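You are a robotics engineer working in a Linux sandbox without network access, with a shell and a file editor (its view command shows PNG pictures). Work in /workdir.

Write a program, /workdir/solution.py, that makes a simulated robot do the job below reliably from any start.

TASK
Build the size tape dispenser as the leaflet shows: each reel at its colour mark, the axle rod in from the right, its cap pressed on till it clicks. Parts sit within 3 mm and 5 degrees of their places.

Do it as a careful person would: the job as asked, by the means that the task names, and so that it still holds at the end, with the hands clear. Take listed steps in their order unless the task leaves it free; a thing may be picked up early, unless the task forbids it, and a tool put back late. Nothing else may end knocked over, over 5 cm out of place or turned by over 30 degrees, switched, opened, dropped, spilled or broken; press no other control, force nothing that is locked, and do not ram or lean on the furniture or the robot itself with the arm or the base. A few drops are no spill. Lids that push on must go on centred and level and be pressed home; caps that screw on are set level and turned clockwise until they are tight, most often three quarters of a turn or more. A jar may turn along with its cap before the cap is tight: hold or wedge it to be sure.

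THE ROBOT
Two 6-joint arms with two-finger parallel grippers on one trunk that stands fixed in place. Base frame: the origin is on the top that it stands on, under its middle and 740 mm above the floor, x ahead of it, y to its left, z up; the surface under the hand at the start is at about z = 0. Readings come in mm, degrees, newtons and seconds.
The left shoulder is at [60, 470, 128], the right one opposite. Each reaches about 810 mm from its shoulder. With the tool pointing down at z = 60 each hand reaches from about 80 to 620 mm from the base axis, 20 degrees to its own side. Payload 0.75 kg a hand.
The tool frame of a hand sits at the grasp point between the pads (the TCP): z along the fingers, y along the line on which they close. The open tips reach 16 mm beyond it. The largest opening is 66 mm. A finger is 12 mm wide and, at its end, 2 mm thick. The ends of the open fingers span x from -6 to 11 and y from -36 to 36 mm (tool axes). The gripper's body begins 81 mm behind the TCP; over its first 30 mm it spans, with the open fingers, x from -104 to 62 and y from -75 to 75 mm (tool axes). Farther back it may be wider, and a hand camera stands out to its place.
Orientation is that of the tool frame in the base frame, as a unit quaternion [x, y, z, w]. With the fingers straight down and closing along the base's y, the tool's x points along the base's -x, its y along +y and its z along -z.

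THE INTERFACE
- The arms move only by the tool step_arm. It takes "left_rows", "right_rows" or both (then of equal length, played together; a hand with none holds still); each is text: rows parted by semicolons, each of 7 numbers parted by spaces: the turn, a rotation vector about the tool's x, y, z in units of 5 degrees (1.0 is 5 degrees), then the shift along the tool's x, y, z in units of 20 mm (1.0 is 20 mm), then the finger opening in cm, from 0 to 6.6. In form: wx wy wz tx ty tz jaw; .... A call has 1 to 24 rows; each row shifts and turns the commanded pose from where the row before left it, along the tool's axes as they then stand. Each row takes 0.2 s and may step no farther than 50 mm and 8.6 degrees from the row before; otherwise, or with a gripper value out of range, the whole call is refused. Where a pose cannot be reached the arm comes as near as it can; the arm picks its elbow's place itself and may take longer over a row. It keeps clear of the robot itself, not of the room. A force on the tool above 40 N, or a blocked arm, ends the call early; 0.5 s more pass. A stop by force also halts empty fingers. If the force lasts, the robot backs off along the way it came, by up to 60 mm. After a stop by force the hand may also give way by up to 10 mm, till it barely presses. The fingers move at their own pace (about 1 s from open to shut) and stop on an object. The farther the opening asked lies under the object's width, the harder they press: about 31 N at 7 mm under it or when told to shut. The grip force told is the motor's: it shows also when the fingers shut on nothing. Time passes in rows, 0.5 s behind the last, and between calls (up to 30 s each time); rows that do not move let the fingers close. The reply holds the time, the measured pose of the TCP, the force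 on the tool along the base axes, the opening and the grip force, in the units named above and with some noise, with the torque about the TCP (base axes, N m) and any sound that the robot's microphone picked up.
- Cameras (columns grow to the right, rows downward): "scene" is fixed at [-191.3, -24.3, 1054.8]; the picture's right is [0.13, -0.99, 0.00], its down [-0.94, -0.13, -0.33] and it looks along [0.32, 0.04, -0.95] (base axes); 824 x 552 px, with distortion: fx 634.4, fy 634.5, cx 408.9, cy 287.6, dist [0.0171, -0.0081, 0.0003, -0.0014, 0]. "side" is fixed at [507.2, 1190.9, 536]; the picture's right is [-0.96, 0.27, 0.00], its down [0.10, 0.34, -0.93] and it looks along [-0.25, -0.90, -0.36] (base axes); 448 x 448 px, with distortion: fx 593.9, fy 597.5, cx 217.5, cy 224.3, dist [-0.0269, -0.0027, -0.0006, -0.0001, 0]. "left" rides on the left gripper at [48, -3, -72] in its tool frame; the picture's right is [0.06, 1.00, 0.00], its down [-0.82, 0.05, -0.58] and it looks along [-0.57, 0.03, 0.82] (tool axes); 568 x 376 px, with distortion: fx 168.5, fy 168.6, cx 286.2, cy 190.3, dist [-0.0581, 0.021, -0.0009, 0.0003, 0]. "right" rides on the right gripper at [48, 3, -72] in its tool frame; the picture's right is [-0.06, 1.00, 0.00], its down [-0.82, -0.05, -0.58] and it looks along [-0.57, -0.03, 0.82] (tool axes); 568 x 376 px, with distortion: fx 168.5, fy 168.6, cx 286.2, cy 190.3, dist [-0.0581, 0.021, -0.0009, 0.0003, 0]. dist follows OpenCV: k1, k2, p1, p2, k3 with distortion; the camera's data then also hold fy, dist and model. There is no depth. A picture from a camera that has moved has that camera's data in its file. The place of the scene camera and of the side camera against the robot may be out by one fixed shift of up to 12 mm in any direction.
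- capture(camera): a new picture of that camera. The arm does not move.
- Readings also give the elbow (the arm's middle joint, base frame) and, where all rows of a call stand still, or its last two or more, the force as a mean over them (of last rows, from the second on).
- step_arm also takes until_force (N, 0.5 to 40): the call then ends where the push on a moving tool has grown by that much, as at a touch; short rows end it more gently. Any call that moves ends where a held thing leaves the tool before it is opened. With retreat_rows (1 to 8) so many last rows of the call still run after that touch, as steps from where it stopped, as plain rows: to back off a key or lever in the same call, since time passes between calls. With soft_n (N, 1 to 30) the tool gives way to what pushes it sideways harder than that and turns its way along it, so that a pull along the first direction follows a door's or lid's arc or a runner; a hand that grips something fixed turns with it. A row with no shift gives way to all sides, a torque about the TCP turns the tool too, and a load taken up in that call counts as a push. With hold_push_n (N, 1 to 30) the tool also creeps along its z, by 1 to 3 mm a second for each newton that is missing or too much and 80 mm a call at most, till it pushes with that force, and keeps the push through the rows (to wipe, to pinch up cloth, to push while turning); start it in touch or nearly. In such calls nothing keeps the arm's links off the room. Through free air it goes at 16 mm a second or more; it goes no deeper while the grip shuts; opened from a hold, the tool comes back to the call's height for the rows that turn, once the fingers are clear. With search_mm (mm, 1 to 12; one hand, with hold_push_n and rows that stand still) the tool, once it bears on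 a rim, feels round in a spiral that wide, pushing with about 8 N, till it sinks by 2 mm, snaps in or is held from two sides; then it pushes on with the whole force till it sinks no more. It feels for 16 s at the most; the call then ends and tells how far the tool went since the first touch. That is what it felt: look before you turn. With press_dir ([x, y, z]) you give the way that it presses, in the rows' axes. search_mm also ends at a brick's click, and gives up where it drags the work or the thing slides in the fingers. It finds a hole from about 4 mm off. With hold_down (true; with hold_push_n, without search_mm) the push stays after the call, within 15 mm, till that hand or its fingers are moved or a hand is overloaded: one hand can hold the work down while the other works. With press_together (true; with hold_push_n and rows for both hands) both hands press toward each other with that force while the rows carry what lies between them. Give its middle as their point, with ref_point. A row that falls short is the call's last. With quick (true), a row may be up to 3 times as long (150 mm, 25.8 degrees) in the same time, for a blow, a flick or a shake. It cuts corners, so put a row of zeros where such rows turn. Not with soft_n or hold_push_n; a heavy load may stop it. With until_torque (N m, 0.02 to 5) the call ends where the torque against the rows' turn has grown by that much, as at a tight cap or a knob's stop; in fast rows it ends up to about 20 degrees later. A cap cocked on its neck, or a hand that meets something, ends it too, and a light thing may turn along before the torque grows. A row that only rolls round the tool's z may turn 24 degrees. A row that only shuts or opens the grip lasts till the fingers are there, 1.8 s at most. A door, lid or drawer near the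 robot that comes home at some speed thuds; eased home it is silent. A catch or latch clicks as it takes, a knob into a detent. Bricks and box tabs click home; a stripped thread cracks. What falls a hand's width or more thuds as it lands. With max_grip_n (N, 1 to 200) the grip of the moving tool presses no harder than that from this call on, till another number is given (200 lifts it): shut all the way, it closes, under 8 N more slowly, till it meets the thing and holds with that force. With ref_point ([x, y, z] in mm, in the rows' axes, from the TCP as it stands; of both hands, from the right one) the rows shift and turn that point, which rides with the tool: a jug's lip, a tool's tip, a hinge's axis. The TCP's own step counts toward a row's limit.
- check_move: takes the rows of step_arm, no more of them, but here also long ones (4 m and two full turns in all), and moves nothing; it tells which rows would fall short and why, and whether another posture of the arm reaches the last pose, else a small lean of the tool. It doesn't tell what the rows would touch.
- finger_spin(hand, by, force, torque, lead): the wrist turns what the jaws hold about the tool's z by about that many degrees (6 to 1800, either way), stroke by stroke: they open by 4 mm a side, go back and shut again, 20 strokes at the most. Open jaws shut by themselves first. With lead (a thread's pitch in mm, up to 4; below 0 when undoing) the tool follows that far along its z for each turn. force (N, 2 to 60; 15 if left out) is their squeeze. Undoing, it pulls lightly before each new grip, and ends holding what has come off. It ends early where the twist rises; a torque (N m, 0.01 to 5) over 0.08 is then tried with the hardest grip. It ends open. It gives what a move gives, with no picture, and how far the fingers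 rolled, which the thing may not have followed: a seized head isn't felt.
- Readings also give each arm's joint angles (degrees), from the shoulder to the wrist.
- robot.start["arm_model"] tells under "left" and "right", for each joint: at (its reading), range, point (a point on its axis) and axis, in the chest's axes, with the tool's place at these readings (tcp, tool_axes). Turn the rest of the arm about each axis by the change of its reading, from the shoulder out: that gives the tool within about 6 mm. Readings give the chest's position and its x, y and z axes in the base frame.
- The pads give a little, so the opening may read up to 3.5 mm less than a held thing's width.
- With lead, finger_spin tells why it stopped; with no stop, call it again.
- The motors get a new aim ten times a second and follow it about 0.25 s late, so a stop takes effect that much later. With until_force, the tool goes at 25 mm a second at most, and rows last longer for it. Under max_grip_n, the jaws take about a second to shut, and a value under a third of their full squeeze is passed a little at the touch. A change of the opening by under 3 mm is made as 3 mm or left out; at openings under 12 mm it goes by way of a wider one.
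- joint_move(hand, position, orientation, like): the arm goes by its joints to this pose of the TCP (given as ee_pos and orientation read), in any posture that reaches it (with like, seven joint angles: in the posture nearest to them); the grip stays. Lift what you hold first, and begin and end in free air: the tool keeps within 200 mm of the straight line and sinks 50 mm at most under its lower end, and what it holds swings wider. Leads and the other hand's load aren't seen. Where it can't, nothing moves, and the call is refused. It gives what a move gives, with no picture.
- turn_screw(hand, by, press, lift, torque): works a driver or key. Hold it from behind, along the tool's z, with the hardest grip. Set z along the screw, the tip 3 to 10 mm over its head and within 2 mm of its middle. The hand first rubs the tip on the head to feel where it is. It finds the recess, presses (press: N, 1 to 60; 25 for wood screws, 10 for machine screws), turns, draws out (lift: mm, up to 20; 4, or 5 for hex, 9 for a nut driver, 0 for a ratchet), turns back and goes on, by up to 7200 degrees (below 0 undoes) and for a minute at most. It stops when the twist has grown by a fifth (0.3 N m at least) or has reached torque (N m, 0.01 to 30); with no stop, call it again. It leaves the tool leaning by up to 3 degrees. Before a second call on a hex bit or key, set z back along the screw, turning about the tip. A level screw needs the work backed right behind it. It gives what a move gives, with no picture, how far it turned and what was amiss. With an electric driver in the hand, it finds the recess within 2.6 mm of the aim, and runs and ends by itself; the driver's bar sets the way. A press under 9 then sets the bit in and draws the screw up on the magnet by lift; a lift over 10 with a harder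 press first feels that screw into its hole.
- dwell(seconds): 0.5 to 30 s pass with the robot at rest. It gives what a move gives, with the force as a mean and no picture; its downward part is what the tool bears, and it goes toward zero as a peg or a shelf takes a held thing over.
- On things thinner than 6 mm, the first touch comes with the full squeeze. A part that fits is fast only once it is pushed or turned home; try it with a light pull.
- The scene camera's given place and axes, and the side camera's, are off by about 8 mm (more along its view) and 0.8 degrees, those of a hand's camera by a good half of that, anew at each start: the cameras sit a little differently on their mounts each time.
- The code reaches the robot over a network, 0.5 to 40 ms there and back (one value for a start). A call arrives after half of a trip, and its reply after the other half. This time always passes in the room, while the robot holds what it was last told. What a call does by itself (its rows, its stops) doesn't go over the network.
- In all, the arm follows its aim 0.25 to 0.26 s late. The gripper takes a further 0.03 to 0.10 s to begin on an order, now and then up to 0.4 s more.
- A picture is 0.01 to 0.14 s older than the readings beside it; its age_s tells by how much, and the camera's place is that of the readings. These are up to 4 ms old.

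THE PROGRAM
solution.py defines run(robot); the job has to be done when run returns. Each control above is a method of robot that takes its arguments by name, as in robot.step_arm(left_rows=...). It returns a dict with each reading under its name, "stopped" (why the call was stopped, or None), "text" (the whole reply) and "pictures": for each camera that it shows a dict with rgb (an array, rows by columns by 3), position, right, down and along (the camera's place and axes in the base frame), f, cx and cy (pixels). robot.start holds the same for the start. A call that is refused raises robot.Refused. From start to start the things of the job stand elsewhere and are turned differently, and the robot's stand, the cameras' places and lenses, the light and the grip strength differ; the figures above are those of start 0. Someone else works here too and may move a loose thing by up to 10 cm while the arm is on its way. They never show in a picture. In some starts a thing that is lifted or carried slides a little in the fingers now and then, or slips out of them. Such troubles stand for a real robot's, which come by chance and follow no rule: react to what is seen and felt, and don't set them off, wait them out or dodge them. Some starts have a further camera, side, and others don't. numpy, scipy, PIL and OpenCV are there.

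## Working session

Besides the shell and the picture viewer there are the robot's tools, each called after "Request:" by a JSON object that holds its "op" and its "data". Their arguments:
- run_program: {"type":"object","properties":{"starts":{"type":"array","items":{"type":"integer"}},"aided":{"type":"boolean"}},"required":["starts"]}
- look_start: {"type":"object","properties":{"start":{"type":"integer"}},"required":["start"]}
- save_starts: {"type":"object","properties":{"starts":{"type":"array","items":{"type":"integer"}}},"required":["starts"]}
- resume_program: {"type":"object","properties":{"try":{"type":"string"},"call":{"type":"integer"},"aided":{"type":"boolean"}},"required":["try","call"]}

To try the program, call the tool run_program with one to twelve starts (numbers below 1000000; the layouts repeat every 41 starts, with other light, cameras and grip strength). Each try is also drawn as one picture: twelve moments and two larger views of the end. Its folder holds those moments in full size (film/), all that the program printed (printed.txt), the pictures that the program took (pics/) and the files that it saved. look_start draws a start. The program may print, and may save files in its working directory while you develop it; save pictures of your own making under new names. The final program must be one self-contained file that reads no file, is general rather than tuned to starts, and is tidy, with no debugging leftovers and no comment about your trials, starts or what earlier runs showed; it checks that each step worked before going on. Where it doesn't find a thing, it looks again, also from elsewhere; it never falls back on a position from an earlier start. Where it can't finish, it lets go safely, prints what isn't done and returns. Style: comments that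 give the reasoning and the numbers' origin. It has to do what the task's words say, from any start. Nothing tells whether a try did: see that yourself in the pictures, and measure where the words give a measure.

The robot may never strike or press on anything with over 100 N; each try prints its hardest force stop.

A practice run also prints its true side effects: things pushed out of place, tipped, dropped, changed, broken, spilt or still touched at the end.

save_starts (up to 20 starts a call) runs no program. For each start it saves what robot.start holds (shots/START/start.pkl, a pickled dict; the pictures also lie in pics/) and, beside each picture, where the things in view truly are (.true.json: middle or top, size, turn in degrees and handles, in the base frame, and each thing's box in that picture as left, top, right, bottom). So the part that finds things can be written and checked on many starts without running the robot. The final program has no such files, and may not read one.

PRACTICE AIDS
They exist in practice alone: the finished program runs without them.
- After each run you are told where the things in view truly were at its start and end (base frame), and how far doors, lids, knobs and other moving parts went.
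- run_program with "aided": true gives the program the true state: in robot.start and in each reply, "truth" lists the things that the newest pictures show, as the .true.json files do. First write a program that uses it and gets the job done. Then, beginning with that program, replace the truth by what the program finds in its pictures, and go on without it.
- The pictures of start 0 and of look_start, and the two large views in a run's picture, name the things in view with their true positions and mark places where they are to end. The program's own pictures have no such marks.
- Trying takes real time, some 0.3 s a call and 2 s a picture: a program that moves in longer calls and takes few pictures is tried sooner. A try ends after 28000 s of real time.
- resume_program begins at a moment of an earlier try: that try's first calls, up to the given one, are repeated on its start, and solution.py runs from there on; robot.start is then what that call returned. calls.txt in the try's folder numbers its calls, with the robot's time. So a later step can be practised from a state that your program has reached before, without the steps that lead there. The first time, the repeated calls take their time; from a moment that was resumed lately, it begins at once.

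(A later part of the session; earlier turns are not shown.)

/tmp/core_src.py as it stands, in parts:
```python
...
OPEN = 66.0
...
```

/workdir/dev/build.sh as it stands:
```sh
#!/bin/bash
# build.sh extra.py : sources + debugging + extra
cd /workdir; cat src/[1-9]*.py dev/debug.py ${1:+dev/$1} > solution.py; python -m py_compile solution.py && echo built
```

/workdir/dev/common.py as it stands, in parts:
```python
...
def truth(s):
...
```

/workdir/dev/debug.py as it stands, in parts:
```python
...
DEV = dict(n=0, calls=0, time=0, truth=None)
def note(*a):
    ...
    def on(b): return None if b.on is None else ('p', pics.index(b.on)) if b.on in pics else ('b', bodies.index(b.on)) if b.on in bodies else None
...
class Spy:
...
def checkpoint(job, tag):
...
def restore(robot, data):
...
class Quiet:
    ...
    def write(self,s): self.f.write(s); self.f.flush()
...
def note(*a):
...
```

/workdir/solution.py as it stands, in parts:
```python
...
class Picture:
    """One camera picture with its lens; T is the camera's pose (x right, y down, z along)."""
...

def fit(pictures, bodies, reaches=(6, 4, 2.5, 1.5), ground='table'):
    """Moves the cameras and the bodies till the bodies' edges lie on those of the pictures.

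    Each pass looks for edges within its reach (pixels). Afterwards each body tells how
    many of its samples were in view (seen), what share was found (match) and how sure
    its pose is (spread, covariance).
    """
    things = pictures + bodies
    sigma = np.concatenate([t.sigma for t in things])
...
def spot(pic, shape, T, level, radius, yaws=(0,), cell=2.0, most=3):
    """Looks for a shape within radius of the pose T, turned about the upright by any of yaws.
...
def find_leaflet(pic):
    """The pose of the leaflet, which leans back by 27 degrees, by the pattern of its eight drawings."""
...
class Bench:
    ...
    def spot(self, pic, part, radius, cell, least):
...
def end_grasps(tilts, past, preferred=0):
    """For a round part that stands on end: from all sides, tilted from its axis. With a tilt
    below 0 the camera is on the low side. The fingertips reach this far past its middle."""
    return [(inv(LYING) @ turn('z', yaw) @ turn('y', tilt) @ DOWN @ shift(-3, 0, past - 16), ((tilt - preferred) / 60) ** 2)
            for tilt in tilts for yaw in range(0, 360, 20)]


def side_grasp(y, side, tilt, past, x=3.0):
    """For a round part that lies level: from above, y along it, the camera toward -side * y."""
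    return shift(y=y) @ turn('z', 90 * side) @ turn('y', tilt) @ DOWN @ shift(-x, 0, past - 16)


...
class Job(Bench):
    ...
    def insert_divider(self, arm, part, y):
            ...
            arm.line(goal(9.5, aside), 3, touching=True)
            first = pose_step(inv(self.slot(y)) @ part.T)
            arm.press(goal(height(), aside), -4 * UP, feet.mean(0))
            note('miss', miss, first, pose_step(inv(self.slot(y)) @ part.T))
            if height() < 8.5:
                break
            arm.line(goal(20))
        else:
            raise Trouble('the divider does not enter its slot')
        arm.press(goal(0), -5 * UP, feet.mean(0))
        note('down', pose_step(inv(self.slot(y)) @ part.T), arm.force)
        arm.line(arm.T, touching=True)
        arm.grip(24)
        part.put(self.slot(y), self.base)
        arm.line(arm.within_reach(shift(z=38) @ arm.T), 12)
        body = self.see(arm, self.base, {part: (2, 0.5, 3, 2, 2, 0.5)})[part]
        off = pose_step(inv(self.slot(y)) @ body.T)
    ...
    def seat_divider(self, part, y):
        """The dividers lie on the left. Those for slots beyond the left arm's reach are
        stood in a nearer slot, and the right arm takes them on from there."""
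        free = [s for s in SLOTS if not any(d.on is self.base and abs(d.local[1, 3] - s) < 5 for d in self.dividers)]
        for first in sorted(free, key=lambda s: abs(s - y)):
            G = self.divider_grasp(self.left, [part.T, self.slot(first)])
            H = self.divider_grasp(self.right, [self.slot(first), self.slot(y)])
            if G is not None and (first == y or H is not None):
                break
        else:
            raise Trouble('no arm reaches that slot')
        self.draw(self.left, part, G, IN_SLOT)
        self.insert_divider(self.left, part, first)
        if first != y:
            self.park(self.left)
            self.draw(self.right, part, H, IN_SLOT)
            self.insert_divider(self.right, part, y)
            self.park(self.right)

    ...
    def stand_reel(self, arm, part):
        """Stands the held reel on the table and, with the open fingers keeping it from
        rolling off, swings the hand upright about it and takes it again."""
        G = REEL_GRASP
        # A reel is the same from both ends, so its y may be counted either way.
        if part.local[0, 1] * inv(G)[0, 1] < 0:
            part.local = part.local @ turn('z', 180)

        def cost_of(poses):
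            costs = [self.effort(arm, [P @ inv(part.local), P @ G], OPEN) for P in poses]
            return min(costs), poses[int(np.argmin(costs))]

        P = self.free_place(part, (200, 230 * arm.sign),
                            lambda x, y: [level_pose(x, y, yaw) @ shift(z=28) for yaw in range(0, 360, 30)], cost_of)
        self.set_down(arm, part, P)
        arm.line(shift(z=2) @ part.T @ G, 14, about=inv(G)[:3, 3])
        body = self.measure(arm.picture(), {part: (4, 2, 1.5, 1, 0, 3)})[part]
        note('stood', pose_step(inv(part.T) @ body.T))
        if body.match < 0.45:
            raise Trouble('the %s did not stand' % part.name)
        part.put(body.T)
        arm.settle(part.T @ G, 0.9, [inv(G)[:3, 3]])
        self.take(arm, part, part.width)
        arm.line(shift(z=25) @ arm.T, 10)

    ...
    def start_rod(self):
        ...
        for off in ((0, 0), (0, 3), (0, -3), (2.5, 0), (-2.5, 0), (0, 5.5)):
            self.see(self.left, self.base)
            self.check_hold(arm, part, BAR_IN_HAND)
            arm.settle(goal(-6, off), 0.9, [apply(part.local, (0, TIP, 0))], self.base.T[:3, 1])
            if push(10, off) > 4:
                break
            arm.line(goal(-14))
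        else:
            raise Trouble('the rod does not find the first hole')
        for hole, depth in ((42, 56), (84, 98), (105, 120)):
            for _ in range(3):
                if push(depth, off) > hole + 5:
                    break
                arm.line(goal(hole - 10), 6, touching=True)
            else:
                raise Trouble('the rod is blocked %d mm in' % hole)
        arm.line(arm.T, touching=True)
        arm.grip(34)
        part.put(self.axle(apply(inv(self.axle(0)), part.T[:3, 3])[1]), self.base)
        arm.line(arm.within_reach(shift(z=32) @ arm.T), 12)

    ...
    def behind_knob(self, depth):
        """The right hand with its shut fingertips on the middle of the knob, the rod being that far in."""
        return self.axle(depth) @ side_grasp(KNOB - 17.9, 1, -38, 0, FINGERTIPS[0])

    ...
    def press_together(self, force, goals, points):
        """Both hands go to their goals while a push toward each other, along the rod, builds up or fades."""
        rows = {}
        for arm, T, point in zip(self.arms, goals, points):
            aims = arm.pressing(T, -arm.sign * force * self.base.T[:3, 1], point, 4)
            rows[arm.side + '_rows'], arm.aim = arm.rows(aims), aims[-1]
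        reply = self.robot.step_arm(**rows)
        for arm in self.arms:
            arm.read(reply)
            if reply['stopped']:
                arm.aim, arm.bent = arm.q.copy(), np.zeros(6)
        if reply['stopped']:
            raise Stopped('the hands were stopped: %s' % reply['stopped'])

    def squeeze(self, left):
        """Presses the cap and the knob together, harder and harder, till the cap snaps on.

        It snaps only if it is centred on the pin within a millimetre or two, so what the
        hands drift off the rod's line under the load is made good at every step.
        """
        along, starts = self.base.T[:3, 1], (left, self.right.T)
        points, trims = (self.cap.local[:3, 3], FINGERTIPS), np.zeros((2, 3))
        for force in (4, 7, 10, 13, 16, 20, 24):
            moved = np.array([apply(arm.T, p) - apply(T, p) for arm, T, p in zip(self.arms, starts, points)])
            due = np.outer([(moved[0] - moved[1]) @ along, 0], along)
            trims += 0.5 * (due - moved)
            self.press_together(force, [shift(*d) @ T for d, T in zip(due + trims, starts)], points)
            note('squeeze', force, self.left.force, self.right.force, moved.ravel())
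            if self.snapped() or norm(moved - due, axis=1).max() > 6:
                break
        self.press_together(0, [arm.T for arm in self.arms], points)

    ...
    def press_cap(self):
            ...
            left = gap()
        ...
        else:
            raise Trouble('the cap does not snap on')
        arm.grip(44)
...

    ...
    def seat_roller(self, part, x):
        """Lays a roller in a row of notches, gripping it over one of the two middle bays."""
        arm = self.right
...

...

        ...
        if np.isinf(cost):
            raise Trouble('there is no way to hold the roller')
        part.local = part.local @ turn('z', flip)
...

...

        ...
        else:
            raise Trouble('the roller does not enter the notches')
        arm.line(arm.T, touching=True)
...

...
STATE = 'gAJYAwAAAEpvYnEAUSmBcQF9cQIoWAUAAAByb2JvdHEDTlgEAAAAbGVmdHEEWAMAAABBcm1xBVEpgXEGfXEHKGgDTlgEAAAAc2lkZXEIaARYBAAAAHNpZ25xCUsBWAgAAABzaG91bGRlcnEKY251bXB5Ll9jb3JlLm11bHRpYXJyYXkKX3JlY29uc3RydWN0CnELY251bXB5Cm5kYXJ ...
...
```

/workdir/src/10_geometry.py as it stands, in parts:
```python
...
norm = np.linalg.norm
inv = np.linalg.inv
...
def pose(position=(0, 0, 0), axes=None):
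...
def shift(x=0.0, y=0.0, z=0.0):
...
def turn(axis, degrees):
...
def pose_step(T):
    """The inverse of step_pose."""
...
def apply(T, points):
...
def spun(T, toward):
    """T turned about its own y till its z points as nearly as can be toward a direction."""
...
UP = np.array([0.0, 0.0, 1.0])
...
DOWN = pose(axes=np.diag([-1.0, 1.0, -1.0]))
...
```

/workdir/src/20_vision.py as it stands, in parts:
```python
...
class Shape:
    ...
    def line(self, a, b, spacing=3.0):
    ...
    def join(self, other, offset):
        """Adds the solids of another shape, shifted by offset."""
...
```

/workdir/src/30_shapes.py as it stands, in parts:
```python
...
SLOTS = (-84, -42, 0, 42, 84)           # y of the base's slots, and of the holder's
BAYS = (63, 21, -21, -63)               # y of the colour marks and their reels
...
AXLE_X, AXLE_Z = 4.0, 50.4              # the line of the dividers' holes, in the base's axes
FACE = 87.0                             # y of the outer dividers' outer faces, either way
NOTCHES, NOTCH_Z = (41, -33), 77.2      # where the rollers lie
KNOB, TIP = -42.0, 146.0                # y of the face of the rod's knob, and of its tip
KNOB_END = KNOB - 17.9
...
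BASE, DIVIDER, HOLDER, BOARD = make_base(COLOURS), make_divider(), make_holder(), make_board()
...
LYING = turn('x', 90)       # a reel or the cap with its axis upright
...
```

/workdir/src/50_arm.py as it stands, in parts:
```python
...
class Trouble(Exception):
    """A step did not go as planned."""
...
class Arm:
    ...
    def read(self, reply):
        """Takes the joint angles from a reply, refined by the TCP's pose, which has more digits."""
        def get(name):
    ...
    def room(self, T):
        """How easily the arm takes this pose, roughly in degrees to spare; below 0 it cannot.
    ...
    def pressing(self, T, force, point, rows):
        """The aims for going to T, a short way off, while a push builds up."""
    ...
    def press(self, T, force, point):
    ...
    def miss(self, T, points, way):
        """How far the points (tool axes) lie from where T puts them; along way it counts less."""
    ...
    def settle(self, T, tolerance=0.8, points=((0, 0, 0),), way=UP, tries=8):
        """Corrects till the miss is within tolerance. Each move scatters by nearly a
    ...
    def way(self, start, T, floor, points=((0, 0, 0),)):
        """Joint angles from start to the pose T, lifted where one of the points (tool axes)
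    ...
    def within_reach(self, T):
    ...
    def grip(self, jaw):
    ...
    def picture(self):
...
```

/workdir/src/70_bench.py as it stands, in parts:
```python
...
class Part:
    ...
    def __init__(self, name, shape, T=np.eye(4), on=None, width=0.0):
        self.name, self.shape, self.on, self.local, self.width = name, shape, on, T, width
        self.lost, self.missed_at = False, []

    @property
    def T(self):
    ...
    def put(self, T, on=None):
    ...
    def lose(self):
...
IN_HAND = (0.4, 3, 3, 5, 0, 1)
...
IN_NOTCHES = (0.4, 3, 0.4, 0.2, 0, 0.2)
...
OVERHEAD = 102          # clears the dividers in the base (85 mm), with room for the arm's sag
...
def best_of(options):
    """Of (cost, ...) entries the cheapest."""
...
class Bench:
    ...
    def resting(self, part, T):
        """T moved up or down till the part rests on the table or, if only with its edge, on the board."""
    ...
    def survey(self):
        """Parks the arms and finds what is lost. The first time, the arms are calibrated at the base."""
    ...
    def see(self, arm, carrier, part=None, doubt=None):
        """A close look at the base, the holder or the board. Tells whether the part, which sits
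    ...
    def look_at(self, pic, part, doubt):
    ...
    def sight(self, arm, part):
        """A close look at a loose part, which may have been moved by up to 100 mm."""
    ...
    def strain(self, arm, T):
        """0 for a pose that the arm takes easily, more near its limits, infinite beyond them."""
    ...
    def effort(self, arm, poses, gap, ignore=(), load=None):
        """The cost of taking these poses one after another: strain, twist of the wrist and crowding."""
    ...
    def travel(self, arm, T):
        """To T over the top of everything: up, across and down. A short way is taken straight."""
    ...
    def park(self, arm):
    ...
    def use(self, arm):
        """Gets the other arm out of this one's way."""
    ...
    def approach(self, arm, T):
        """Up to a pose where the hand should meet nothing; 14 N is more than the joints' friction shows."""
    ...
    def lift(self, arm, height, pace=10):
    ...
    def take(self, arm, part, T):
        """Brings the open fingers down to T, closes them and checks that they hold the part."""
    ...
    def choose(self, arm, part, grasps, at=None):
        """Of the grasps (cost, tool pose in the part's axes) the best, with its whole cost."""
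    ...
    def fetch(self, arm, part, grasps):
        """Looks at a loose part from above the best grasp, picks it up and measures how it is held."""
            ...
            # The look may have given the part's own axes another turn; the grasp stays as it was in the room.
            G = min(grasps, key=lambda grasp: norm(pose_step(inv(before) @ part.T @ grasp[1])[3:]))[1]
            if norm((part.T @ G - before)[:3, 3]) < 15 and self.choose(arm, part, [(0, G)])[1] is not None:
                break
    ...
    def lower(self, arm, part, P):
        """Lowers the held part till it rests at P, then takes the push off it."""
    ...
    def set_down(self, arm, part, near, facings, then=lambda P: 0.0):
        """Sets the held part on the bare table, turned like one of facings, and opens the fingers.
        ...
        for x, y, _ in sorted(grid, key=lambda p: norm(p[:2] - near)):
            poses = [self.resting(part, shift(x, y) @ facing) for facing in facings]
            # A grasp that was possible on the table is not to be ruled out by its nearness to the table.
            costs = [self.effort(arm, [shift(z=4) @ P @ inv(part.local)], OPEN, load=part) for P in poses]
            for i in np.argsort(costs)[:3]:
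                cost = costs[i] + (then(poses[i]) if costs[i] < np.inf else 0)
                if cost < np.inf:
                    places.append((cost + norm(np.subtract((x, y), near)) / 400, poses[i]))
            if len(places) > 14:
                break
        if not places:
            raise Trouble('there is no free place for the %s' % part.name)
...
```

```bash
cd /workdir && python - <<'EOF'
s=open('src/70_bench.py').read()
s=s.replace('''            poses = [self.resting(part, shift(x, y) @ facing) for facing in facings]
            # A grasp that was possible on the table is not to be ruled out by its nearness to the table.
            costs = [self.effort(arm, [shift(z=4) @ P @ inv(part.local)], OPEN, load=part) for P in poses]
            for i in np.argsort(costs)[:3]:
                cost = costs[i] + (then(poses[i]) if costs[i] < np.inf else 0)
                if cost < np.inf:
                    places.append((cost + norm(np.subtract((x, y), near)) / 400, poses[i]))
            if len(places) > 14:
                break
''','''            for P in (self.resting(part, shift(x, y) @ facing) for facing in facings):
                # The 4 mm keep a grasp that was possible on the table from being ruled out by the table.
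                cost = self.effort(arm, [shift(z=4) @ P @ inv(part.local)], OPEN, load=part)
                cost += then(P) if cost < np.inf else 0
                if cost < np.inf:
                    places.append((cost + norm(np.subtract((x, y), near)) / 400, P))
            if len(places) > 24:
                break
''')
s=s.replace('''            G = min(grasps, key=lambda grasp: norm(pose_step(inv(before) @ part.T @ grasp[1])[3:]))[1]
''','''            G = best_of((norm(pose_step(inv(before) @ part.T @ G) * [1, 1, 1, 50, 50, 50]), G) for _, G in grasps)[1]
''')
s=s.replace('''        self.lost, self.missed_at = False, []
''','''        self.lost, self.missed_at = False, []
        self.place, self.seated = None, False       # its pose in the base's axes, and whether it is seen there
''')
open('src/70_bench.py','w').write(s)
EOF
cat > src/80_job.py <<'EOF'


# ---------------------------------------------------------------------------
# The leaflet's steps
# ---------------------------------------------------------------------------

def end_grasps(tilts, past, preferred=0):
    """For a round part that stands on end: from all sides, tilted from its axis. With a tilt
    below 0 the camera is on the low side. The fingertips reach this far past its middle."""
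    return [(((tilt - preferred) / 60) ** 2, inv(LYING) @ turn('z', yaw) @ turn('y', tilt) @ DOWN @ shift(-3, 0, past - 16))
            for tilt in tilts for yaw in range(0, 360, 20)]


def side_grasp(y, side, tilt, past, x=3.0):
    """For a round part that lies level: from above, y along it, the camera toward -side * y."""
    return shift(y=y) @ turn('z', 90 * side) @ turn('y', tilt) @ DOWN @ shift(-x, 0, past - 16)


def slant_of(part):
    """The tilt of the hand that holds a round part, counted as in end_grasps."""
    x, _, z = part.local[:3, 1] * -np.sign(part.local[2, 1])
    return np.degrees(np.arctan2(x, -z))


def all_round(T):
    return [turn('z', yaw) @ T for yaw in range(0, 360, 30)]


REEL_GRASP = side_grasp(0, 1, 0, 2.5, 0.5)
SLANT = -46                 # a hand so tilted from a part's axis clears the table with it upright and level
FINGERTIPS = (-3, 0, 16)    # the corner that leads when the shut fingers push
FULL = TIP - KNOB           # how deep the rod goes in
IN_SLOT = (2, 1, 2.5, 1.5, 2, 0.5)
BAR_IN_HAND = (0.3, 2, 1, 2, 0, 0.7)


class Assembly(Bench):
    def goal(self, part, x=0.0, y=0.0, z=0.0):
        """The pose of the hand that holds a part this far from its place."""
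        return self.base.T @ shift(x, y, z) @ part.place @ inv(part.local)

    def offset(self, part):
        """How far a part is from its place: mm along and degrees about the base's axes."""
        T = inv(self.base.T @ part.place) @ part.T
        if part.shape is not DIVIDER:
            T = spun(T @ turn('z', 180 * (T[1, 1] < 0)), UP)
        return pose_step(T)

    def grasp(self, arm, part, G, doubt, aside=0.0):
        """Takes hold of a part that sits in the holder, on the board or in the base."""
        self.use(arm)
        arm.jaw = min(part.width + 20, OPEN)
        self.travel(arm, arm.within_reach(shift(z=38) @ part.T @ shift(y=aside) @ G))
        seen = self.see(arm, part.on, part, doubt)
        arm.line(arm.within_reach(shift(z=38) @ part.T @ G))
        try:
            self.take(arm, part, part.T @ G)
        except Trouble:
            if not seen:
                part.lose()
            raise

    def draw(self, arm):
        """Lifts a part out of its slot or its notches, slowly while they still guide it."""
        start = arm.T
        arm.line(shift(z=8) @ start, 3, touching=True)
        arm.line(arm.within_reach(shift(z=22) @ start), 6)

    def let_go(self, arm, part, opening, place):
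        arm.line(arm.T, touching=True)      # takes the push off
        arm.grip(opening)
        part.put(self.base.T @ place, self.base)

    def align(self, arm, part, place, points, doubt):
        """Brings the points of the held part to within 2.5 mm of where place() puts them, by sight."""
        for _ in range(4):
            self.see(arm, self.base, part, doubt)
            T, points_in_hand = place() @ inv(part.local), apply(part.local, points)
            if arm.miss(T, points_in_hand, UP) < 2.5:
                break
            arm.settle(T, 1.5, points_in_hand)
        return points_in_hand

    # ----- dividers -----

    def divider_grasp(self, arm, places):
        """How to hold a divider so that the arm reaches it at all these places, with the cost.

        The hand leans toward the robot, in the divider's plane: the arm reaches
        farther so, and the camera sees the near edge down to the slot.
        """
        grasps = [(((lean - 18) / 35) ** 2, shift(z=29) @ turn('y', -lean) @ DOWN @ shift(x=-2))
                  for lean in (0, 9, 18, 27, 36)]
        return best_of((cost + sum(self.strain(arm, T @ G) for T in places), G) for cost, G in grasps)

    def slot(self, y, height=0.0):
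        return self.base.T @ shift(AXLE_X, y, AXLE_Z + height)

    def insert_divider(self, arm, part, y):
        """Lowers the held divider into a slot, whose mouth lies 10.5 mm above its floor."""
        def goal(height, off=(0, 0)):
            return self.slot(y, height) @ shift(*off) @ inv(part.local)

        def height():
            return apply(inv(self.slot(y)), part.T[:3, 3])[2]

        self.travel(arm, arm.within_reach(goal(30)))
        # The slot's chamfers take it from 1.3 mm off, which the arm misses now and then.
        for off in ((0, 0), (0, 0), (0, 1), (0, -1), (1.5, 0), (-1.5, 0), (0, 1.8), (0, -1.8)):
            feet = self.align(arm, part, lambda: self.slot(y, 20), [(-50, 0, -40), (50, 0, -40)],
                              (2, 0.3, 1.5, 0.4, 1.5, 0.4))
            arm.line(goal(17.5, off))
            arm.settle(goal(15, off), 0.9, feet)
            arm.line(goal(9.5, off), 3, touching=True)
            # Each press also slides it back over the slot from wherever it has strayed to.
            for _ in range(3):
                note('miss', pose_step(inv(self.slot(y)) @ part.T))
                if height() > 7:
                    arm.press(goal(height() - 2, off), -3 * UP, feet.mean(0))
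            if height() < 8:
                break
            arm.line(goal(20))
        else:
            raise Trouble('the divider does not enter its slot')
        for _ in range(2):
            arm.press(goal(max(height() - 5, 0), off), -4 * UP, feet.mean(0))
        note('down', pose_step(inv(self.slot(y)) @ part.T), arm.force)
        self.let_go(arm, part, 24, shift(AXLE_X, y, AXLE_Z))
        self.lift(arm, 38, 12)

    def seat_divider(self, part):
        """The dividers lie on the left. Those for slots beyond the left arm's reach are
        stood in a nearer slot, and the right arm takes them on from there."""
        if self.rod.on is self.base:
            raise Trouble('a divider sits askew on the rod')
        y = part.place[1, 3]
        taken = [other.place[1, 3] for other in self.dividers if other.on is self.base and other is not part]
        free = sorted(set(SLOTS) - set(taken), key=lambda s: abs(s - y))

        def stops(arm):
            return [s for s in free
                    if s == y or self.divider_grasp(self.other(arm), [self.slot(s), self.slot(y)])[0] < np.inf]

        for _ in range(2):
            if part.on not in self.arms:
                plans = [(*self.divider_grasp(arm, [part.T, self.slot(s)]), arm, s) for arm in self.arms for s in stops(arm)]
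                cost, G, arm, _ = best_of((cost + abs(s - y), G, arm, s) for cost, G, arm, s in plans)
                if cost == np.inf:
                    raise Trouble('no arm reaches both the divider and its slot')
                # Seen edge on, a divider does not show how high or askew it sits.
                self.grasp(arm, part, G, IN_SLOT, 40 * arm.sign)
                self.draw(arm)
            arm = part.on
            stop = max(stops(arm), key=lambda s: min(arm.room(self.slot(s) @ inv(part.local)), -1.5))
            self.insert_divider(arm, part, stop)
            if stop == y:
                break

    # ----- reels -----

    def fetch_slanted(self, arm, part):
        """Takes a part that stands on end with the hand slanted, so that a quarter turn lays
        its axis level. If there is no room for that, it is first carried to a free place."""
        height = part.shape.points[:, 1].max()
        slanted = end_grasps([SLANT], height - 7, SLANT)
        anyhow = end_grasps([0, -15, 15, -30, 30, SLANT], height - 6.5)
        if part.on is None and self.choose(arm, part, slanted)[0] > 2.0:
            self.fetch(min(self.arms, key=lambda a: self.choose(a, part, anyhow)[0]), part, anyhow)
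        if part.on is not None and (part.on is not arm or abs(slant_of(part) - SLANT) > 10):
            helper = part.on
            self.set_down(helper, part, (190, 260 * arm.sign) if arm is helper else (170, 70),
                          all_round(turn('x', -90 * np.sign(part.local[2, 1]))),
                          lambda P: self.choose(arm, part, slanted, pose(P[:3, 3]) @ LYING)[0])
            part.put(pose(part.T[:3, 3]) @ LYING)
            self.lift(helper, 40, 12)
        if part.on is None:
            self.fetch(arm, part, slanted)

    def stand_reel(self, arm, part):
        """Stands the held reel on the table and, with the open fingers keeping it from
        rolling off, swings the hand upright about it and takes it again."""
        G = REEL_GRASP
        self.set_down(arm, part, (200, 230 * arm.sign), all_round(np.eye(4)),
                      lambda P: self.effort(arm, [P @ inv(part.local), P @ G], OPEN))
        arm.line(shift(z=2) @ part.T @ G, 14, about=inv(G)[:3, 3])
        if not self.look_at(arm.picture(), part, (4, 2, 1.5, 1, 0, 3)):
            part.lose()
            raise Trouble('the %s did not stand' % part.name)
        self.take(arm, part, part.T @ G)
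        self.lift(arm, 25)

    def upright_hold(self, arm, part):
        """The best way to hold a reel in its bay: the cost, and the reel's pose there. The fingers
        pass before and behind the reel; the hand may lean a little toward the robot for more reach."""
        poses = [self.base.T @ part.place @ turn('y', -lean) @ turn('z', yaw) for lean in (0, 8, 16) for yaw in (0, 180)]
        return best_of((self.effort(arm, [shift(z=25) @ P @ REEL_GRASP], OPEN, self.parts) + (1 - P[2, 2]) * 15, P)
                       for P in poses)

    def seat_reel(self, part):
        arm = min(self.arms, key=lambda a: self.upright_hold(a, part)[0] + 0.3 * (a is self.left))
        if part.on is self.base:
            return self.centre_reel(arm, part)
        if part.on is None and not part.flat:
            grasps = [(0, turn('z', yaw) @ REEL_GRASP) for yaw in (0, 180)]
            arm = min(self.arms, key=lambda a: self.upright_hold(a, part)[0] + self.choose(a, part, grasps)[0])
            self.fetch(arm, part, grasps)
        if part.on is None or abs(slant_of(part)) < 70:
            self.fetch_slanted(arm, part)
        arm = part.on
        # A reel is the same from both ends, so its y may be counted either way.
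        part.local = part.local @ turn('z', 180 * (part.local[0, 1] * inv(REEL_GRASP)[0, 1] < 0))
        if abs(slant_of(part)) < 70:
            self.stand_reel(arm, part)

        def place(height):
            return shift(z=height) @ self.upright_hold(arm, part)[1]

        # At 70 mm the reel is just above the dividers; at 25 it hangs between them, still clear of the ribs.
        self.use(arm)
        self.travel(arm, arm.within_reach(place(72) @ inv(part.local)))
        self.see(arm, self.base, part, IN_HAND)
        arm.settle(arm.within_reach(place(68) @ inv(part.local)), 1.5, [part.local[:3, 3]])
        self.approach(arm, place(25) @ inv(part.local))
        self.see(arm, self.base, part, IN_HAND)
        self.lower(arm, part, place(-1))
        self.let_go(arm, part, OPEN, part.place)
        self.lift(arm, 45)

    def centre_reel(self, arm, part):
        """Slides a reel along its ribs to the middle of its bay; the rod may be through it."""
        if any(roller.on is self.base for roller in self.rollers):
            raise Trouble('the %s is off its mark, under the rollers' % part.name)
        P = self.upright_hold(arm, part)[1]
        part.put(pose(part.T[:3, 3], P[:3, :3]), self.base)
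        self.grasp(arm, part, REEL_GRASP, (1, 2, 1, 2, 0, 2))
        arm.settle(self.upright_hold(arm, part)[1] @ inv(part.local), 0.6, [part.local[:3, 3]])
        self.let_go(arm, part, OPEN, part.place)
        self.lift(arm, 45)

    # ----- the rod and its cap -----

    def depth_of_rod(self):
        """How far the rod's tip is past the right divider's outer face."""
        return self.offset(self.rod)[1] + FULL

    def watch(self):
        """The left hand looks down on the base, to tell if it gives way to the rod."""
        self.left.jaw = OPEN
        self.travel(self.left, self.base.T @ shift(AXLE_X, FACE + 45, 85) @ side_grasp(0, 1, 25, 0))
        self.see(self.left, self.base)

    def start_rod(self, part):
        """Threads the rod through three dividers: with less, its knob's weight would lever one of them up."""
        arm = self.right
        if part.on is not arm:
            places = [self.base.T @ shift(y=depth - FULL) @ part.place for depth in (-8, 124)]
            grasps = [(sum(self.strain(arm, P @ G) for P in places), G)
                      for G in (side_grasp(0, 1, tilt, 5.5) for tilt in (-18, -24, -12))]
            if part.on is None:
                self.fetch(arm, part, grasps)
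            else:
                G = best_of((cost + self.effort(arm, [part.T @ G], 26, [part]), G) for cost, G in grasps)[1]
                self.grasp(arm, part, G, IN_NOTCHES)
                self.draw(arm)

        def goal(depth, off):
            # An offset that finds the first hole makes up for a tilt in the fingers, which counts less farther in.
            x, z = np.multiply(off, 1 - max(depth, 0) / TIP)
            return self.goal(part, x, depth - FULL, z - 1)

        def push(depth, off):
            """Whether the rod goes in that far. Where it is blocked, the base slides away instead."""
            before = self.base.T
            arm.line(goal(depth, off), 6, touching=True)
            self.see(self.left, self.base)
            note('pushed', depth, self.depth_of_rod(), self.offset(part), 'base', pose_step(inv(before) @ self.base.T), arm.force)
            return self.depth_of_rod() > depth - 6.5 and (inv(before) @ self.base.T)[1, 3] < 3

        self.travel(arm, self.goal(part, 0, -20 - FULL))
        self.watch()
        # The countersink takes the tip from 3.5 mm off. Rather too low than too high: a divider
        # lifts a low rod into line, but a high rod lifts the divider.
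        for off in ((0, -1), (0, -4), (0, 2), (3, -1), (-3, -1), (2.5, -4), (-2.5, -4), (0, -7), (0, 5)):
            self.look_at(arm.picture(), part, BAR_IN_HAND)
            arm.settle(goal(-6, off), 0.9, [apply(part.local, (0, TIP, 0))], self.base.T[:3, 1])
            if push(14, off) and push(30, off):
                break
            arm.line(goal(-14, off), 8)
        else:
            raise Trouble('the rod does not find the first hole')
        for hole, depth in ((42, 56), (56, 76), (84, 98), (98, 124)):
            for nudge in ((0, 0), (0, -2), (0, 2), (2, 0), (-2, 0)):
                if push(depth, np.add(off, nudge)):
                    break
                arm.line(goal(hole - 8, off), 6, touching=True)
            else:
                raise Trouble('the rod is blocked %d mm in' % hole)
        self.let_go(arm, part, 34, shift(y=self.depth_of_rod() - FULL) @ part.place)
        self.lift(arm, 32, 12)

    def behind_knob(self, depth):
        """The right hand with its shut fingertips on the middle of the knob, the rod being that far in."""
        return self.base.T @ shift(y=depth - FULL) @ self.rod.place @ side_grasp(KNOB_END, 1, -38, 0, FINGERTIPS[0])

    def seat_rod(self, part):
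        """Pushes the knob home with the shut fingertips, which leaves the rod free to find the last holes."""
        arm = self.right
        if part.on is not self.base:
            self.start_rod(part)
        arm.jaw = 0
        self.travel(arm, shift(z=12) @ self.behind_knob(self.depth_of_rod() - 18))
        self.watch()
        if not self.see(arm, self.base, part, (0.4, 4, 1, 0.7, 0, 0.2)):
            raise Trouble('the rod is not seen in the dividers')
        arm.settle(self.behind_knob(self.depth_of_rod() - 5), 1.5, [FINGERTIPS])
        for depth in (140, 160, FULL - 8, FULL + 1):
            if depth > self.depth_of_rod():
                arm.line(self.behind_knob(depth), 6, touching=True)
                self.see(self.left, self.base)
                short = apply(inv(self.base.T @ part.place) @ arm.T, FINGERTIPS)[1] - KNOB_END
                part.put(self.base.T @ shift(y=min(short, 0)) @ part.place, self.base)
                note('pushed', depth, self.depth_of_rod(), arm.force)
                if self.depth_of_rod() < depth - 7:
                    raise Trouble('the rod is blocked %d mm in' % self.depth_of_rod())
        arm.line(self.behind_knob(FULL - 12), 8)

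    def press_together(self, force, goals, points):
        """Both hands go to their goals while a push toward each other, along the rod, builds up or fades."""
        rows = {}
        for arm, T, point in zip(self.arms, goals, points):
            aims = arm.pressing(T, -arm.sign * force * self.base.T[:3, 1], point, 4)
            rows[arm.side + '_rows'], arm.aim = arm.rows(aims), aims[-1]
        reply = self.robot.step_arm(**rows)
        for arm in self.arms:
            arm.read(reply)
            if reply['stopped']:
                arm.aim, arm.bent = arm.q.copy(), np.zeros(6)
        return not reply['stopped']

    def squeeze(self, left):
        """Presses the cap and the knob together, harder and harder, till the cap snaps on.

        It snaps only if it is centred on the pin within a millimetre or two, so what the
        hands drift off the rod's line under the load is made good at every step.
        """
        along, starts = self.base.T[:3, 1], (left, self.right.T)
        points, trims = (self.cap.local[:3, 3], FINGERTIPS), np.zeros((2, 3))
        # It takes about 12 N; with the joints' friction, more than 24 would set off the robot's stop.
        for force in (4, 7, 10, 13, 16, 20, 24):
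            moved = np.array([apply(arm.T, p) - apply(T, p) for arm, T, p in zip(self.arms, starts, points)])
            due = np.outer([(moved[0] - moved[1]) @ along, 0], along)
            trims += 0.5 * (due - moved)
            went_on = self.press_together(force, [shift(*d) @ T for d, T in zip(due + trims, starts)], points)
            note('squeeze', force, self.left.force, self.right.force, moved.ravel())
            if not went_on or self.snapped() or norm(moved - due, axis=1).max() > 6:
                break
        self.press_together(0, [arm.T for arm in self.arms], points)

    def snapped(self):
        return any('snap' in sound or 'click' in sound for sound in self.left.heard + self.right.heard)

    def seat_cap(self, part):
        """The left hand presses the cap on while the right backs the knob."""
        arm = self.left
        if part.on is self.base:
            raise Trouble('the cap does not sit right')
        self.fetch_slanted(arm, part)
        checkpoint(self, 'capheld')

        def gap():
            self.see(arm, self.base, part, (0.4, 2, 2, 3, 0, 1))
            note('cap', self.offset(part), 'hold', pose_step(part.local)[:3])
            return self.offset(part)[1]

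        self.travel(arm, self.goal(part, y=24))
        self.right.jaw = 0
        self.travel(self.right, shift(z=12) @ self.behind_knob(FULL - 16))
        self.left.heard.clear()
        self.right.heard.clear()
        for x, z in ((0, 0), (0, 0), (0, 0), (0, 1.5), (0, -1.5), (1.5, 0), (-1.5, 0), (0, 0), (0, 3), (0, -3)):
            self.right.line(self.behind_knob(FULL - 10))
            self.see(self.right, self.base)
            self.right.settle(self.behind_knob(FULL - 6), 1.0, [FINGERTIPS])
            self.right.line(self.behind_knob(FULL), 3, touching=True)
            gap()
            # The pin goes 12 mm into the cap, so a cap that gets nearer than that has it inside.
            arm.settle(self.goal(part, x, 15.5, z), 0.7, [part.local[:3, 3]], self.base.T[:3, 1])
            arm.line(self.goal(part, x, 6, z), 3, touching=True)
            y = gap()
            if y < 9.5:
                self.squeeze(self.goal(part, x / 2, y, z / 2))
            if self.snapped():
                break
            arm.line(self.goal(part, y=20), 5)
        else:
            raise Trouble('the cap does not snap on')
        arm.grip(44)
        part.put(self.base.T @ part.place, self.base)
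        self.right.line(self.behind_knob(FULL - 15), 8)
        arm.line(arm.T @ shift(z=-30), 10)

    # ----- rollers -----

    def seat_roller(self, part):
        """Lays a roller in a row of notches, gripping it over one of the two middle bays."""
        def place(height):
            return self.base.T @ shift(z=height) @ part.place

        def grasps(arm):
            for y in (21, -21):
                for side in (1, -1):
                    for tilt in (0, -15, -30, -42, 15, 30):
                        G = side_grasp(y, side, tilt, 4.5)
                        # The nearer collar should be in the picture, to show how far the roller has slid.
                        collar = apply(inv(G @ arm.mount), (0, -95 * side, 0))
                        cost = self.effort(arm, [place(16) @ G], 24, [part]) + (collar[1] < -collar[2]) + (tilt / 90) ** 2
                        yield from ((cost, turn('z', flip) @ G) for flip in (0, 180))

        if part.on not in self.arms:
            options = {arm: list(grasps(arm)) for arm in self.arms}
            # In the base, the fingers' room has been reckoned already, with the roller lifted.
            at = part.T if part.on is not self.base else shift(z=16) @ part.T
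            cost, G, arm = best_of((*self.choose(arm, part, options[arm], at), arm) for arm in self.arms)
            if cost == np.inf:
                raise Trouble('there is no way to hold the roller')
            if part.on is None:
                self.fetch(arm, part, options[arm])
            else:
                self.grasp(arm, part, G, IN_NOTCHES)
                self.draw(arm)
        arm = part.on
        part.local = min((part.local @ turn('z', flip) for flip in (0, 180)), key=lambda local: min(
            (norm(pose_step(local @ G)[3:]) + norm(pose_step(local @ G)[:3]) + 20 * cost for cost, G in list(grasps(arm))[::2])))
        self.use(arm)
        self.travel(arm, arm.within_reach(self.goal(part, z=28)))
        # The notches are 12 mm deep, so a roller lower than 5 is in all of them.
        for x in (0, 0, 1, -1, 0, 2, -2):
            ends = self.align(arm, part, lambda: place(22), [(0, -FACE, 0), (0, FACE, 0)], BAR_IN_HAND)
            arm.settle(self.goal(part, x, 0, 16.5), 1.0, ends)
            arm.line(self.goal(part, x, 0, 5), 3, touching=True)
            note('miss', self.offset(part))
            arm.press(self.goal(part, x, 0, 2), -2.5 * UP, (0, 0, 12))
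            note('down', self.offset(part))
            if self.offset(part)[2] < 5:
                break
            arm.line(self.goal(part, z=22))
        else:
            raise Trouble('the roller does not enter the notches')
        self.let_go(arm, part, 22, part.place)
        self.lift(arm, 30)
EOF
cat > src/90_run.py <<'EOF'


# ---------------------------------------------------------------------------
# The whole job: each step is checked by sight, and tried again where it failed
# ---------------------------------------------------------------------------

# For each kind of part: how far off its check looks for it, and how far off it may be seen (mm and
# degrees). The limits leave the measurement's own error inside the 3 mm and 5 degrees that are asked
# for; where slots and holes hold a part, they only have to tell a seated part from one that is not.
CHECKS = dict(divider=(IN_SLOT, (2.5, 3.5, 2.8, 5.5, 2.5, 3)),
              reel=((1.5, 3, 1.5, 2, 0, 2), (2.5, 2, 3, 4, 180, 4)),
              rod=((0.7, 3, 0.7, 0.3, 0, 0.3), (3, 3, 3, 3, 180, 3)),
              cap=((1, 3, 1, 2, 0, 2), (3, 3, 3, 6, 180, 6)),
              roller=((0.4, 3, 1.5, 0.7, 0, 0.2), (2, 2.6, 4, 3, 180, 3)))
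MOST_TRIES = 6


class Job(Assembly):
    def steps(self):
        """The parts in the leaflet's order, each with its place and the step that puts it there."""
        reels = [self.reels[colour] for colour in self.colours]
        # The reels rest on their ribs and the rod in its holes, a little under the holes' middle.
        yield from ((part, shift(AXLE_X, y, AXLE_Z), self.seat_divider) for part, y in zip(self.dividers, SLOTS))
        yield from ((part, shift(AXLE_X, y, AXLE_Z - 0.4), self.seat_reel) for part, y in zip(reels, BAYS))
        yield self.rod, shift(AXLE_X, -FACE - KNOB, AXLE_Z - 0.4), self.seat_rod
        yield self.cap, shift(AXLE_X, FACE + 12, AXLE_Z - 0.5), self.seat_cap
        yield from ((part, shift(x, 0, NOTCH_Z), self.seat_roller) for part, x in zip(self.rollers, NOTCHES))

    def sits(self, part):
        """Looks from above whether a part is in its place."""
        kind = part.name.split()[-1]
        doubt, limits = CHECKS[kind]
        x, y = part.place[:2, 3]
        # A divider and the two ends are seen from the side; a reel's faces show best edge on.
        views = dict(divider=(y + 45, y - 45), reel=(y,), rod=(-FACE - 35,), cap=(FACE + 35,), roller=(0,))[kind]
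        options = [(self.strain(arm, T) + norm((T - arm.T)[:3, 3]) / 100 + ((lean - 18) / 35) ** 2, arm, T)
                   for arm in self.arms for y in views for lean in (0, 18, 36)
                   for T in [self.base.T @ shift(x + 8, y, OVERHEAD + 20) @ turn('y', -lean) @ DOWN]]
        cost, arm, T = best_of(options)
        if cost == np.inf:
            raise Trouble('no hand gets a view of the %s' % part.name)
        self.use(arm)
        arm.jaw = OPEN
        self.travel(arm, T)
        seen = self.see(arm, self.base, part, doubt)
        note('check', part.name, seen, self.offset(part))
        if not seen or (np.abs(self.offset(part)) > limits).any():
            return False
        part.put(self.base.T @ shift(y=self.offset(part)[1] * (kind != 'divider')) @ part.place, self.base)
        return True

    def back_off(self, arm):
        """After a trouble: sees what the hand still holds, and frees it from what it touches."""
        arm.read(self.robot.dwell(seconds=1.5))
        load = self.load(arm)
        if load is not None and arm.gap < load.width / 2:
            note('DROPPED', load.name, load.T[:3, 3])
            load.lose()
            arm.grip(30)
        elif load is None and arm.jaw == 0 and arm.gap > 3:
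            arm.grip(arm.gap + 14)
        elif load in (self.rod, self.cap):
            x, y, z = self.offset(load)[:3]
            out = 25 - y if load is self.cap else -20 - FULL - y
            if np.hypot(x, z) < 15 and out * arm.sign > 0:
                arm.line(shift(*out * self.base.T[:3, 1]) @ arm.T, 6, touching=True)

    def build(self):
        tries, troubled = {}, True
        while True:
            part = None
            try:
                if troubled:
                    for arm in self.arms:
                        self.back_off(arm)
                    self.survey()
                    troubled = False
                steps = []
                for other, other.place, step in self.steps():
                    # One that is in the base but will not come right does not hold up the rest.
                    if not other.seated and (other.on is not self.base or tries.get(other, 0) < MOST_TRIES):
                        steps.append((other, step))
                if not steps:
                    return
                # What is in a hand comes first.
                part, step = min(steps, key=lambda entry: entry[0].on not in self.arms)
                for needed in (self.base, part, part.on):
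                    if getattr(needed, 'lost', False):
                        raise Trouble('the %s is nowhere to be seen' % needed.name)
                if part.on is not self.base or not self.sits(part):
                    step(part)
                    if part is self.cap:
                        # The rod can drag a reel along, and the rollers will shut the reels in.
                        for reel in self.reels.values():
                            reel.seated = False
                    if not self.sits(part):
                        raise Trouble('the %s does not sit right' % part.name)
                part.seated = True
                checkpoint(self, part.name.split()[0])
            except (Trouble, self.robot.Refused) as trouble:
                note('TROUBLE', trouble)
                tries[part], troubled = tries.get(part, 0) + 1, True
                if tries[part] >= MOST_TRIES and (part is None or part.on is not self.base):
                    raise
                # Whatever went wrong may have upset what was done before.
                for other in self.parts:
                    other.seated = False

    def finish(self):
        """Lays down what the hands still hold, and takes them out of the way."""
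        for arm in self.arms:
            try:
                self.back_off(arm)
                load = self.load(arm)
                if load is not None:
                    self.set_down(arm, load, (200, 230 * arm.sign), all_round(pose(axes=load.T[:3, :3])))
                    self.lift(arm, 40)
                self.park(arm)
            except (Trouble, self.robot.Refused) as trouble:
                print('The %s hand could not be put away: %s.' % (arm.side, trouble))


def run(robot):
    job = Job(robot)
    try:
        job.build()
    except (Trouble, robot.Refused) as trouble:
        print('Giving up: %s.' % trouble)
    job.finish()
    undone = [part.name for part in job.parts if part.width and not part.seated]
    print('Not seen in place: %s.' % ', '.join(undone) if undone else 'The dispenser is built.')
EOF
cat > dev/run1.py <<'EOF'
_Job=Job
def run(robot):
    robot=Spy(robot)
    job=restore(robot,STATE) if 'STATE' in globals() else Job(robot)
    try:
        job.build()
    except (Trouble, robot.Refused) as trouble:
        print('Giving up: %s.' % trouble)
    job.finish()
    undone = [part.name for part in job.parts if part.width and not part.seated]
    print('Not seen in place: %s.' % ', '.join(undone) if undone else 'The dispenser is built.', DEV['calls'], DEV['time'])
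    r=robot.capture(camera='scene'); r=robot.dwell(seconds=0.5)
    if r.get('truth'): pickle.dump(r['truth'],open('end.pkl','wb'))
EOF
dev/build.sh run1.py
```

```text
built
```

```bash
cd /workdir && wc -l src/* && python -m pyflakes solution.py 2>/dev/null | head; cat > dev/spots.py <<'EOF'
from off import *
from common import load,truth
import sys
class R: pass
LOG=[]
core.note=lambda *a: LOG.append(a)
for s in map(int,sys.argv[1:]):
    r=R();r.start=load(s);job=Job(r);t0=time.time()
    pic=Picture(r.start['pictures']['scene']);tr=truth(s)
    job.leaflet.put(find_leaflet(pic));out=[]
    for part in job.parts:
        if not part.lost: continue
        LOG.clear();cell,least=(2.5,0.28) if part.width else (3.5,0.18)
        ok=job.spot(pic,part,part.T[:2,3],260,cell,least) or job.spot(pic,part,(320,0),540,cell,least)
        key=dict(base='base',holder='divider',board='board',cap='cap').get(part.name,'reel')
        P=np.array([t['centre'][:2] for t in tr if t['name'].endswith(key)])
        if key=='divider': P=P.mean(0)[None]
        d=norm(P-part.T[:2,3],axis=1).min() if len(P) else -1
        sc=[f[0] for f in LOG[-1][2]]
        if not ok or d>16 or d<0 or sc[0]<least+0.1 or (len(sc)>1 and sc[1]>sc[0]-0.1): out.append('%s %s d%d %s'%(part.name,ok,d,sc))
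    print(s,'%.0fs'%(time.time()-t0),'; '.join(out),flush=True)
EOF
cd dev && (python spots.py $(seq 0 19) > /tmp/a.txt 2>&1 & python spots.py $(seq 20 39) > /tmp/b.txt 2>&1; wait); cat /tmp/a.txt /tmp/b.txt | cut -c1-230
```

```text
   129 src/10_geometry.py
   458 src/20_vision.py
   141 src/30_shapes.py
   100 src/40_hand.py
   215 src/50_arm.py
    71 src/60_setup.py
   422 src/70_bench.py
   450 src/80_job.py
   131 src/90_run.py
  2117 total
0 9s holder True d82 [0.26, 0.22, 0.2]
1 12s base True d5 [0.34, 0.28, 0.28]; holder False d46 []; board True d6 [0.29, 0.24, 0.24]; cap False d253 [0.13]
2 8s base True d29 [0.21, 0.21, 0.18]; holder True d159 [0.2, 0.2, 0.19]; board True d9 [0.34, 0.3, 0.26]
3 12s base True d4 [0.39, 0.3, 0.26]; holder False d28 []; board True d9 [0.28, 0.27, 0.25]
4 8s holder True d19 [0.26, 0.22, 0.19]; board True d16 [0.43, 0.33, 0.32]; blue reel True d17 [0.72]; cap False d254 [0.13]
5 8s holder True d12 [0.25, 0.22, 0.22]; board True d-1 [0.31, 0.3, 0.28]
6 8s base True d17 [0.6, 0.47, 0.42]; holder True d18 [0.42, 0.32, 0.31]; board True d-1 [0.29, 0.29, 0.25]; cap True d19 [0.54, 0.15]
7 8s holder True d228 [0.2, 0.19, 0.18]; board True d2 [0.36, 0.3, 0.29]; cap False d119 [0.14]
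8 12s holder False d46 []; board True d44 [0.23, 0.22, 0.22]; red reel True d7 [0.37, 0.21, 0.13]
9 8s holder True d255 [0.19, 0.16, 0.14]; board True d17 [0.32, 0.27, 0.26]
10 8s base True d17 [0.65, 0.42, 0.38]; holder True d21 [0.22, 0.19, 0.19]; board True d15 [0.38, 0.32, 0.32]
11 8s holder True d11 [0.28, 0.2, 0.19]; board True d7 [0.38, 0.29, 0.28]
12 8s holder True d1 [0.19, 0.17, 0.15]; board True d-1 [0.38, 0.3, 0.29]
13 8s base True d16 [0.51, 0.41, 0.38]; holder True d13 [0.23, 0.18, 0.17]; board True d-1 [0.45, 0.37, 0.31]; red reel True d18 [0.68, 0.17]; yellow reel True d17 [0.72, 0.14, 0.13]; green reel True d18 [0.65, 0.21]; blue reel Tr
14 8s holder True d10 [0.19, 0.18, 0.18]; board True d11 [0.41, 0.36, 0.36]
15 8s holder True d17 [0.22, 0.21, 0.18]; board True d8 [0.46, 0.4, 0.33]
16 8s holder True d16 [0.23, 0.19, 0.19]
17 8s holder True d8 [0.19, 0.16, 0.15]; board True d42 [0.29, 0.29, 0.25]
18 8s holder True d10 [0.32, 0.28, 0.24]; board True d15 [0.44, 0.34, 0.32]; cap False d215 [0.12]
19 8s 
20 11s base False d32 [0.17, 0.16, 0.16]; holder True d26 [0.28, 0.28, 0.26]; board True d28 [0.32, 0.27, 0.27]; red reel True d25 [0.75, 0.13]; yellow reel True d26 [0.67]; green reel True d24 [0.72]; blue reel True d24 [0.71, 0.
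21 8s base True d19 [0.32, 0.32, 0.3]; holder True d15 [0.27, 0.2, 0.18]; board True d79 [0.32, 0.32, 0.28]; red reel True d20 [0.67]; yellow reel True d20 [0.67, 0.11]; green reel True d18 [0.64, 0.12]; blue reel True d19 [0.73, 
22 8s base True d12 [0.47, 0.4, 0.3]; holder True d2 [0.22, 0.19, 0.18]; board True d17 [0.49, 0.4, 0.33]; red reel True d19 [0.7, 0.2, 0.11]; yellow reel True d17 [0.7, 0.17]; green reel True d19 [0.67, 0.22]; blue reel True d19 
23 12s base True d21 [0.57, 0.42, 0.37]; holder True d602 [0.29, 0.27, 0.26]; board True d-1 [0.26, 0.24, 0.23]; red reel True d22 [0.74, 0.17]; yellow reel True d22 [0.69, 0.1]; green reel True d22 [0.71, 0.14]; blue reel True d2
24 8s base True d10 [0.27, 0.27, 0.25]; holder True d11 [0.25, 0.23, 0.22]; board True d4 [0.36, 0.34, 0.31]
25 8s board True d-1 [0.4, 0.34, 0.32]
26 8s base True d20 [0.35, 0.31, 0.28]; holder True d30 [0.3, 0.24, 0.2]; board True d10 [0.37, 0.32, 0.31]; yellow reel True d18 [0.63, 0.11, 0.11]
27 8s holder True d5 [0.2, 0.19, 0.18]; board True d54 [0.22, 0.22, 0.21]; cap False d188 [0.13]
28 8s holder True d57 [0.23, 0.21, 0.2]; board True d8 [0.33, 0.29, 0.29]
29 8s holder True d210 [0.21, 0.2, 0.19]; board True d3 [0.43, 0.34, 0.33]
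30 8s holder True d88 [0.19, 0.19, 0.19]; board True d-1 [0.36, 0.35, 0.31]
31 8s base True d12 [0.23, 0.22, 0.21]; holder True d16 [0.24, 0.21, 0.21]; board True d56 [0.3, 0.29, 0.26]; green reel True d12 [0.35, 0.23, 0.12]; cap True d17 [0.43, 0.16, 0.15]
32 8s base True d15 [0.4, 0.38, 0.28]; holder True d24 [0.25, 0.25, 0.24]; board True d18 [0.42, 0.37, 0.32]; red reel True d16 [0.61]; yellow reel True d19 [0.69, 0.15, 0.14]; green reel True d17 [0.69, 0.16]; blue reel True d21 
33 8s holder True d10 [0.19, 0.18, 0.18]; board True d13 [0.27, 0.25, 0.23]
34 12s base True d16 [0.54, 0.38, 0.37]; holder False d28 []; board True d41 [0.28, 0.27, 0.27]; red reel True d20 [0.75, 0.17]; yellow reel True d18 [0.71, 0.12, 0.1]; green reel True d17 [0.71, 0.2]; blue reel True d21 [0.72, 0.
35 8s base True d2 [0.26, 0.25, 0.25]; holder True d243 [0.2, 0.19, 0.18]; board True d-1 [0.33, 0.31, 0.29]
36 8s base True d15 [0.36, 0.35, 0.25]; holder True d32 [0.28, 0.26, 0.24]; board True d18 [0.37, 0.32, 0.31]; red reel True d16 [0.72, 0.15, 0.1]; yellow reel True d18 [0.65, 0.11]; green reel True d16 [0.69, 0.19]; cap True d17 
37 8s base True d10 [0.24, 0.23, 0.22]; holder True d53 [0.2, 0.18, 0.18]; board True d14 [0.27, 0.24, 0.23]
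38 9s base True d27 [0.29, 0.25, 0.25]; holder True d15 [0.19, 0.19, 0.17]; board True d33 [0.38, 0.28, 0.26]; red reel True d32 [0.64, 0.33, 0.15]; yellow reel True d24 [0.68, 0.2, 0.14]; green reel True d29 [0.6, 0.31, 0.12]; bl
39 12s holder True d518 [0.29, 0.28, 0.28]; board True d-1 [0.4, 0.32, 0.29]
```

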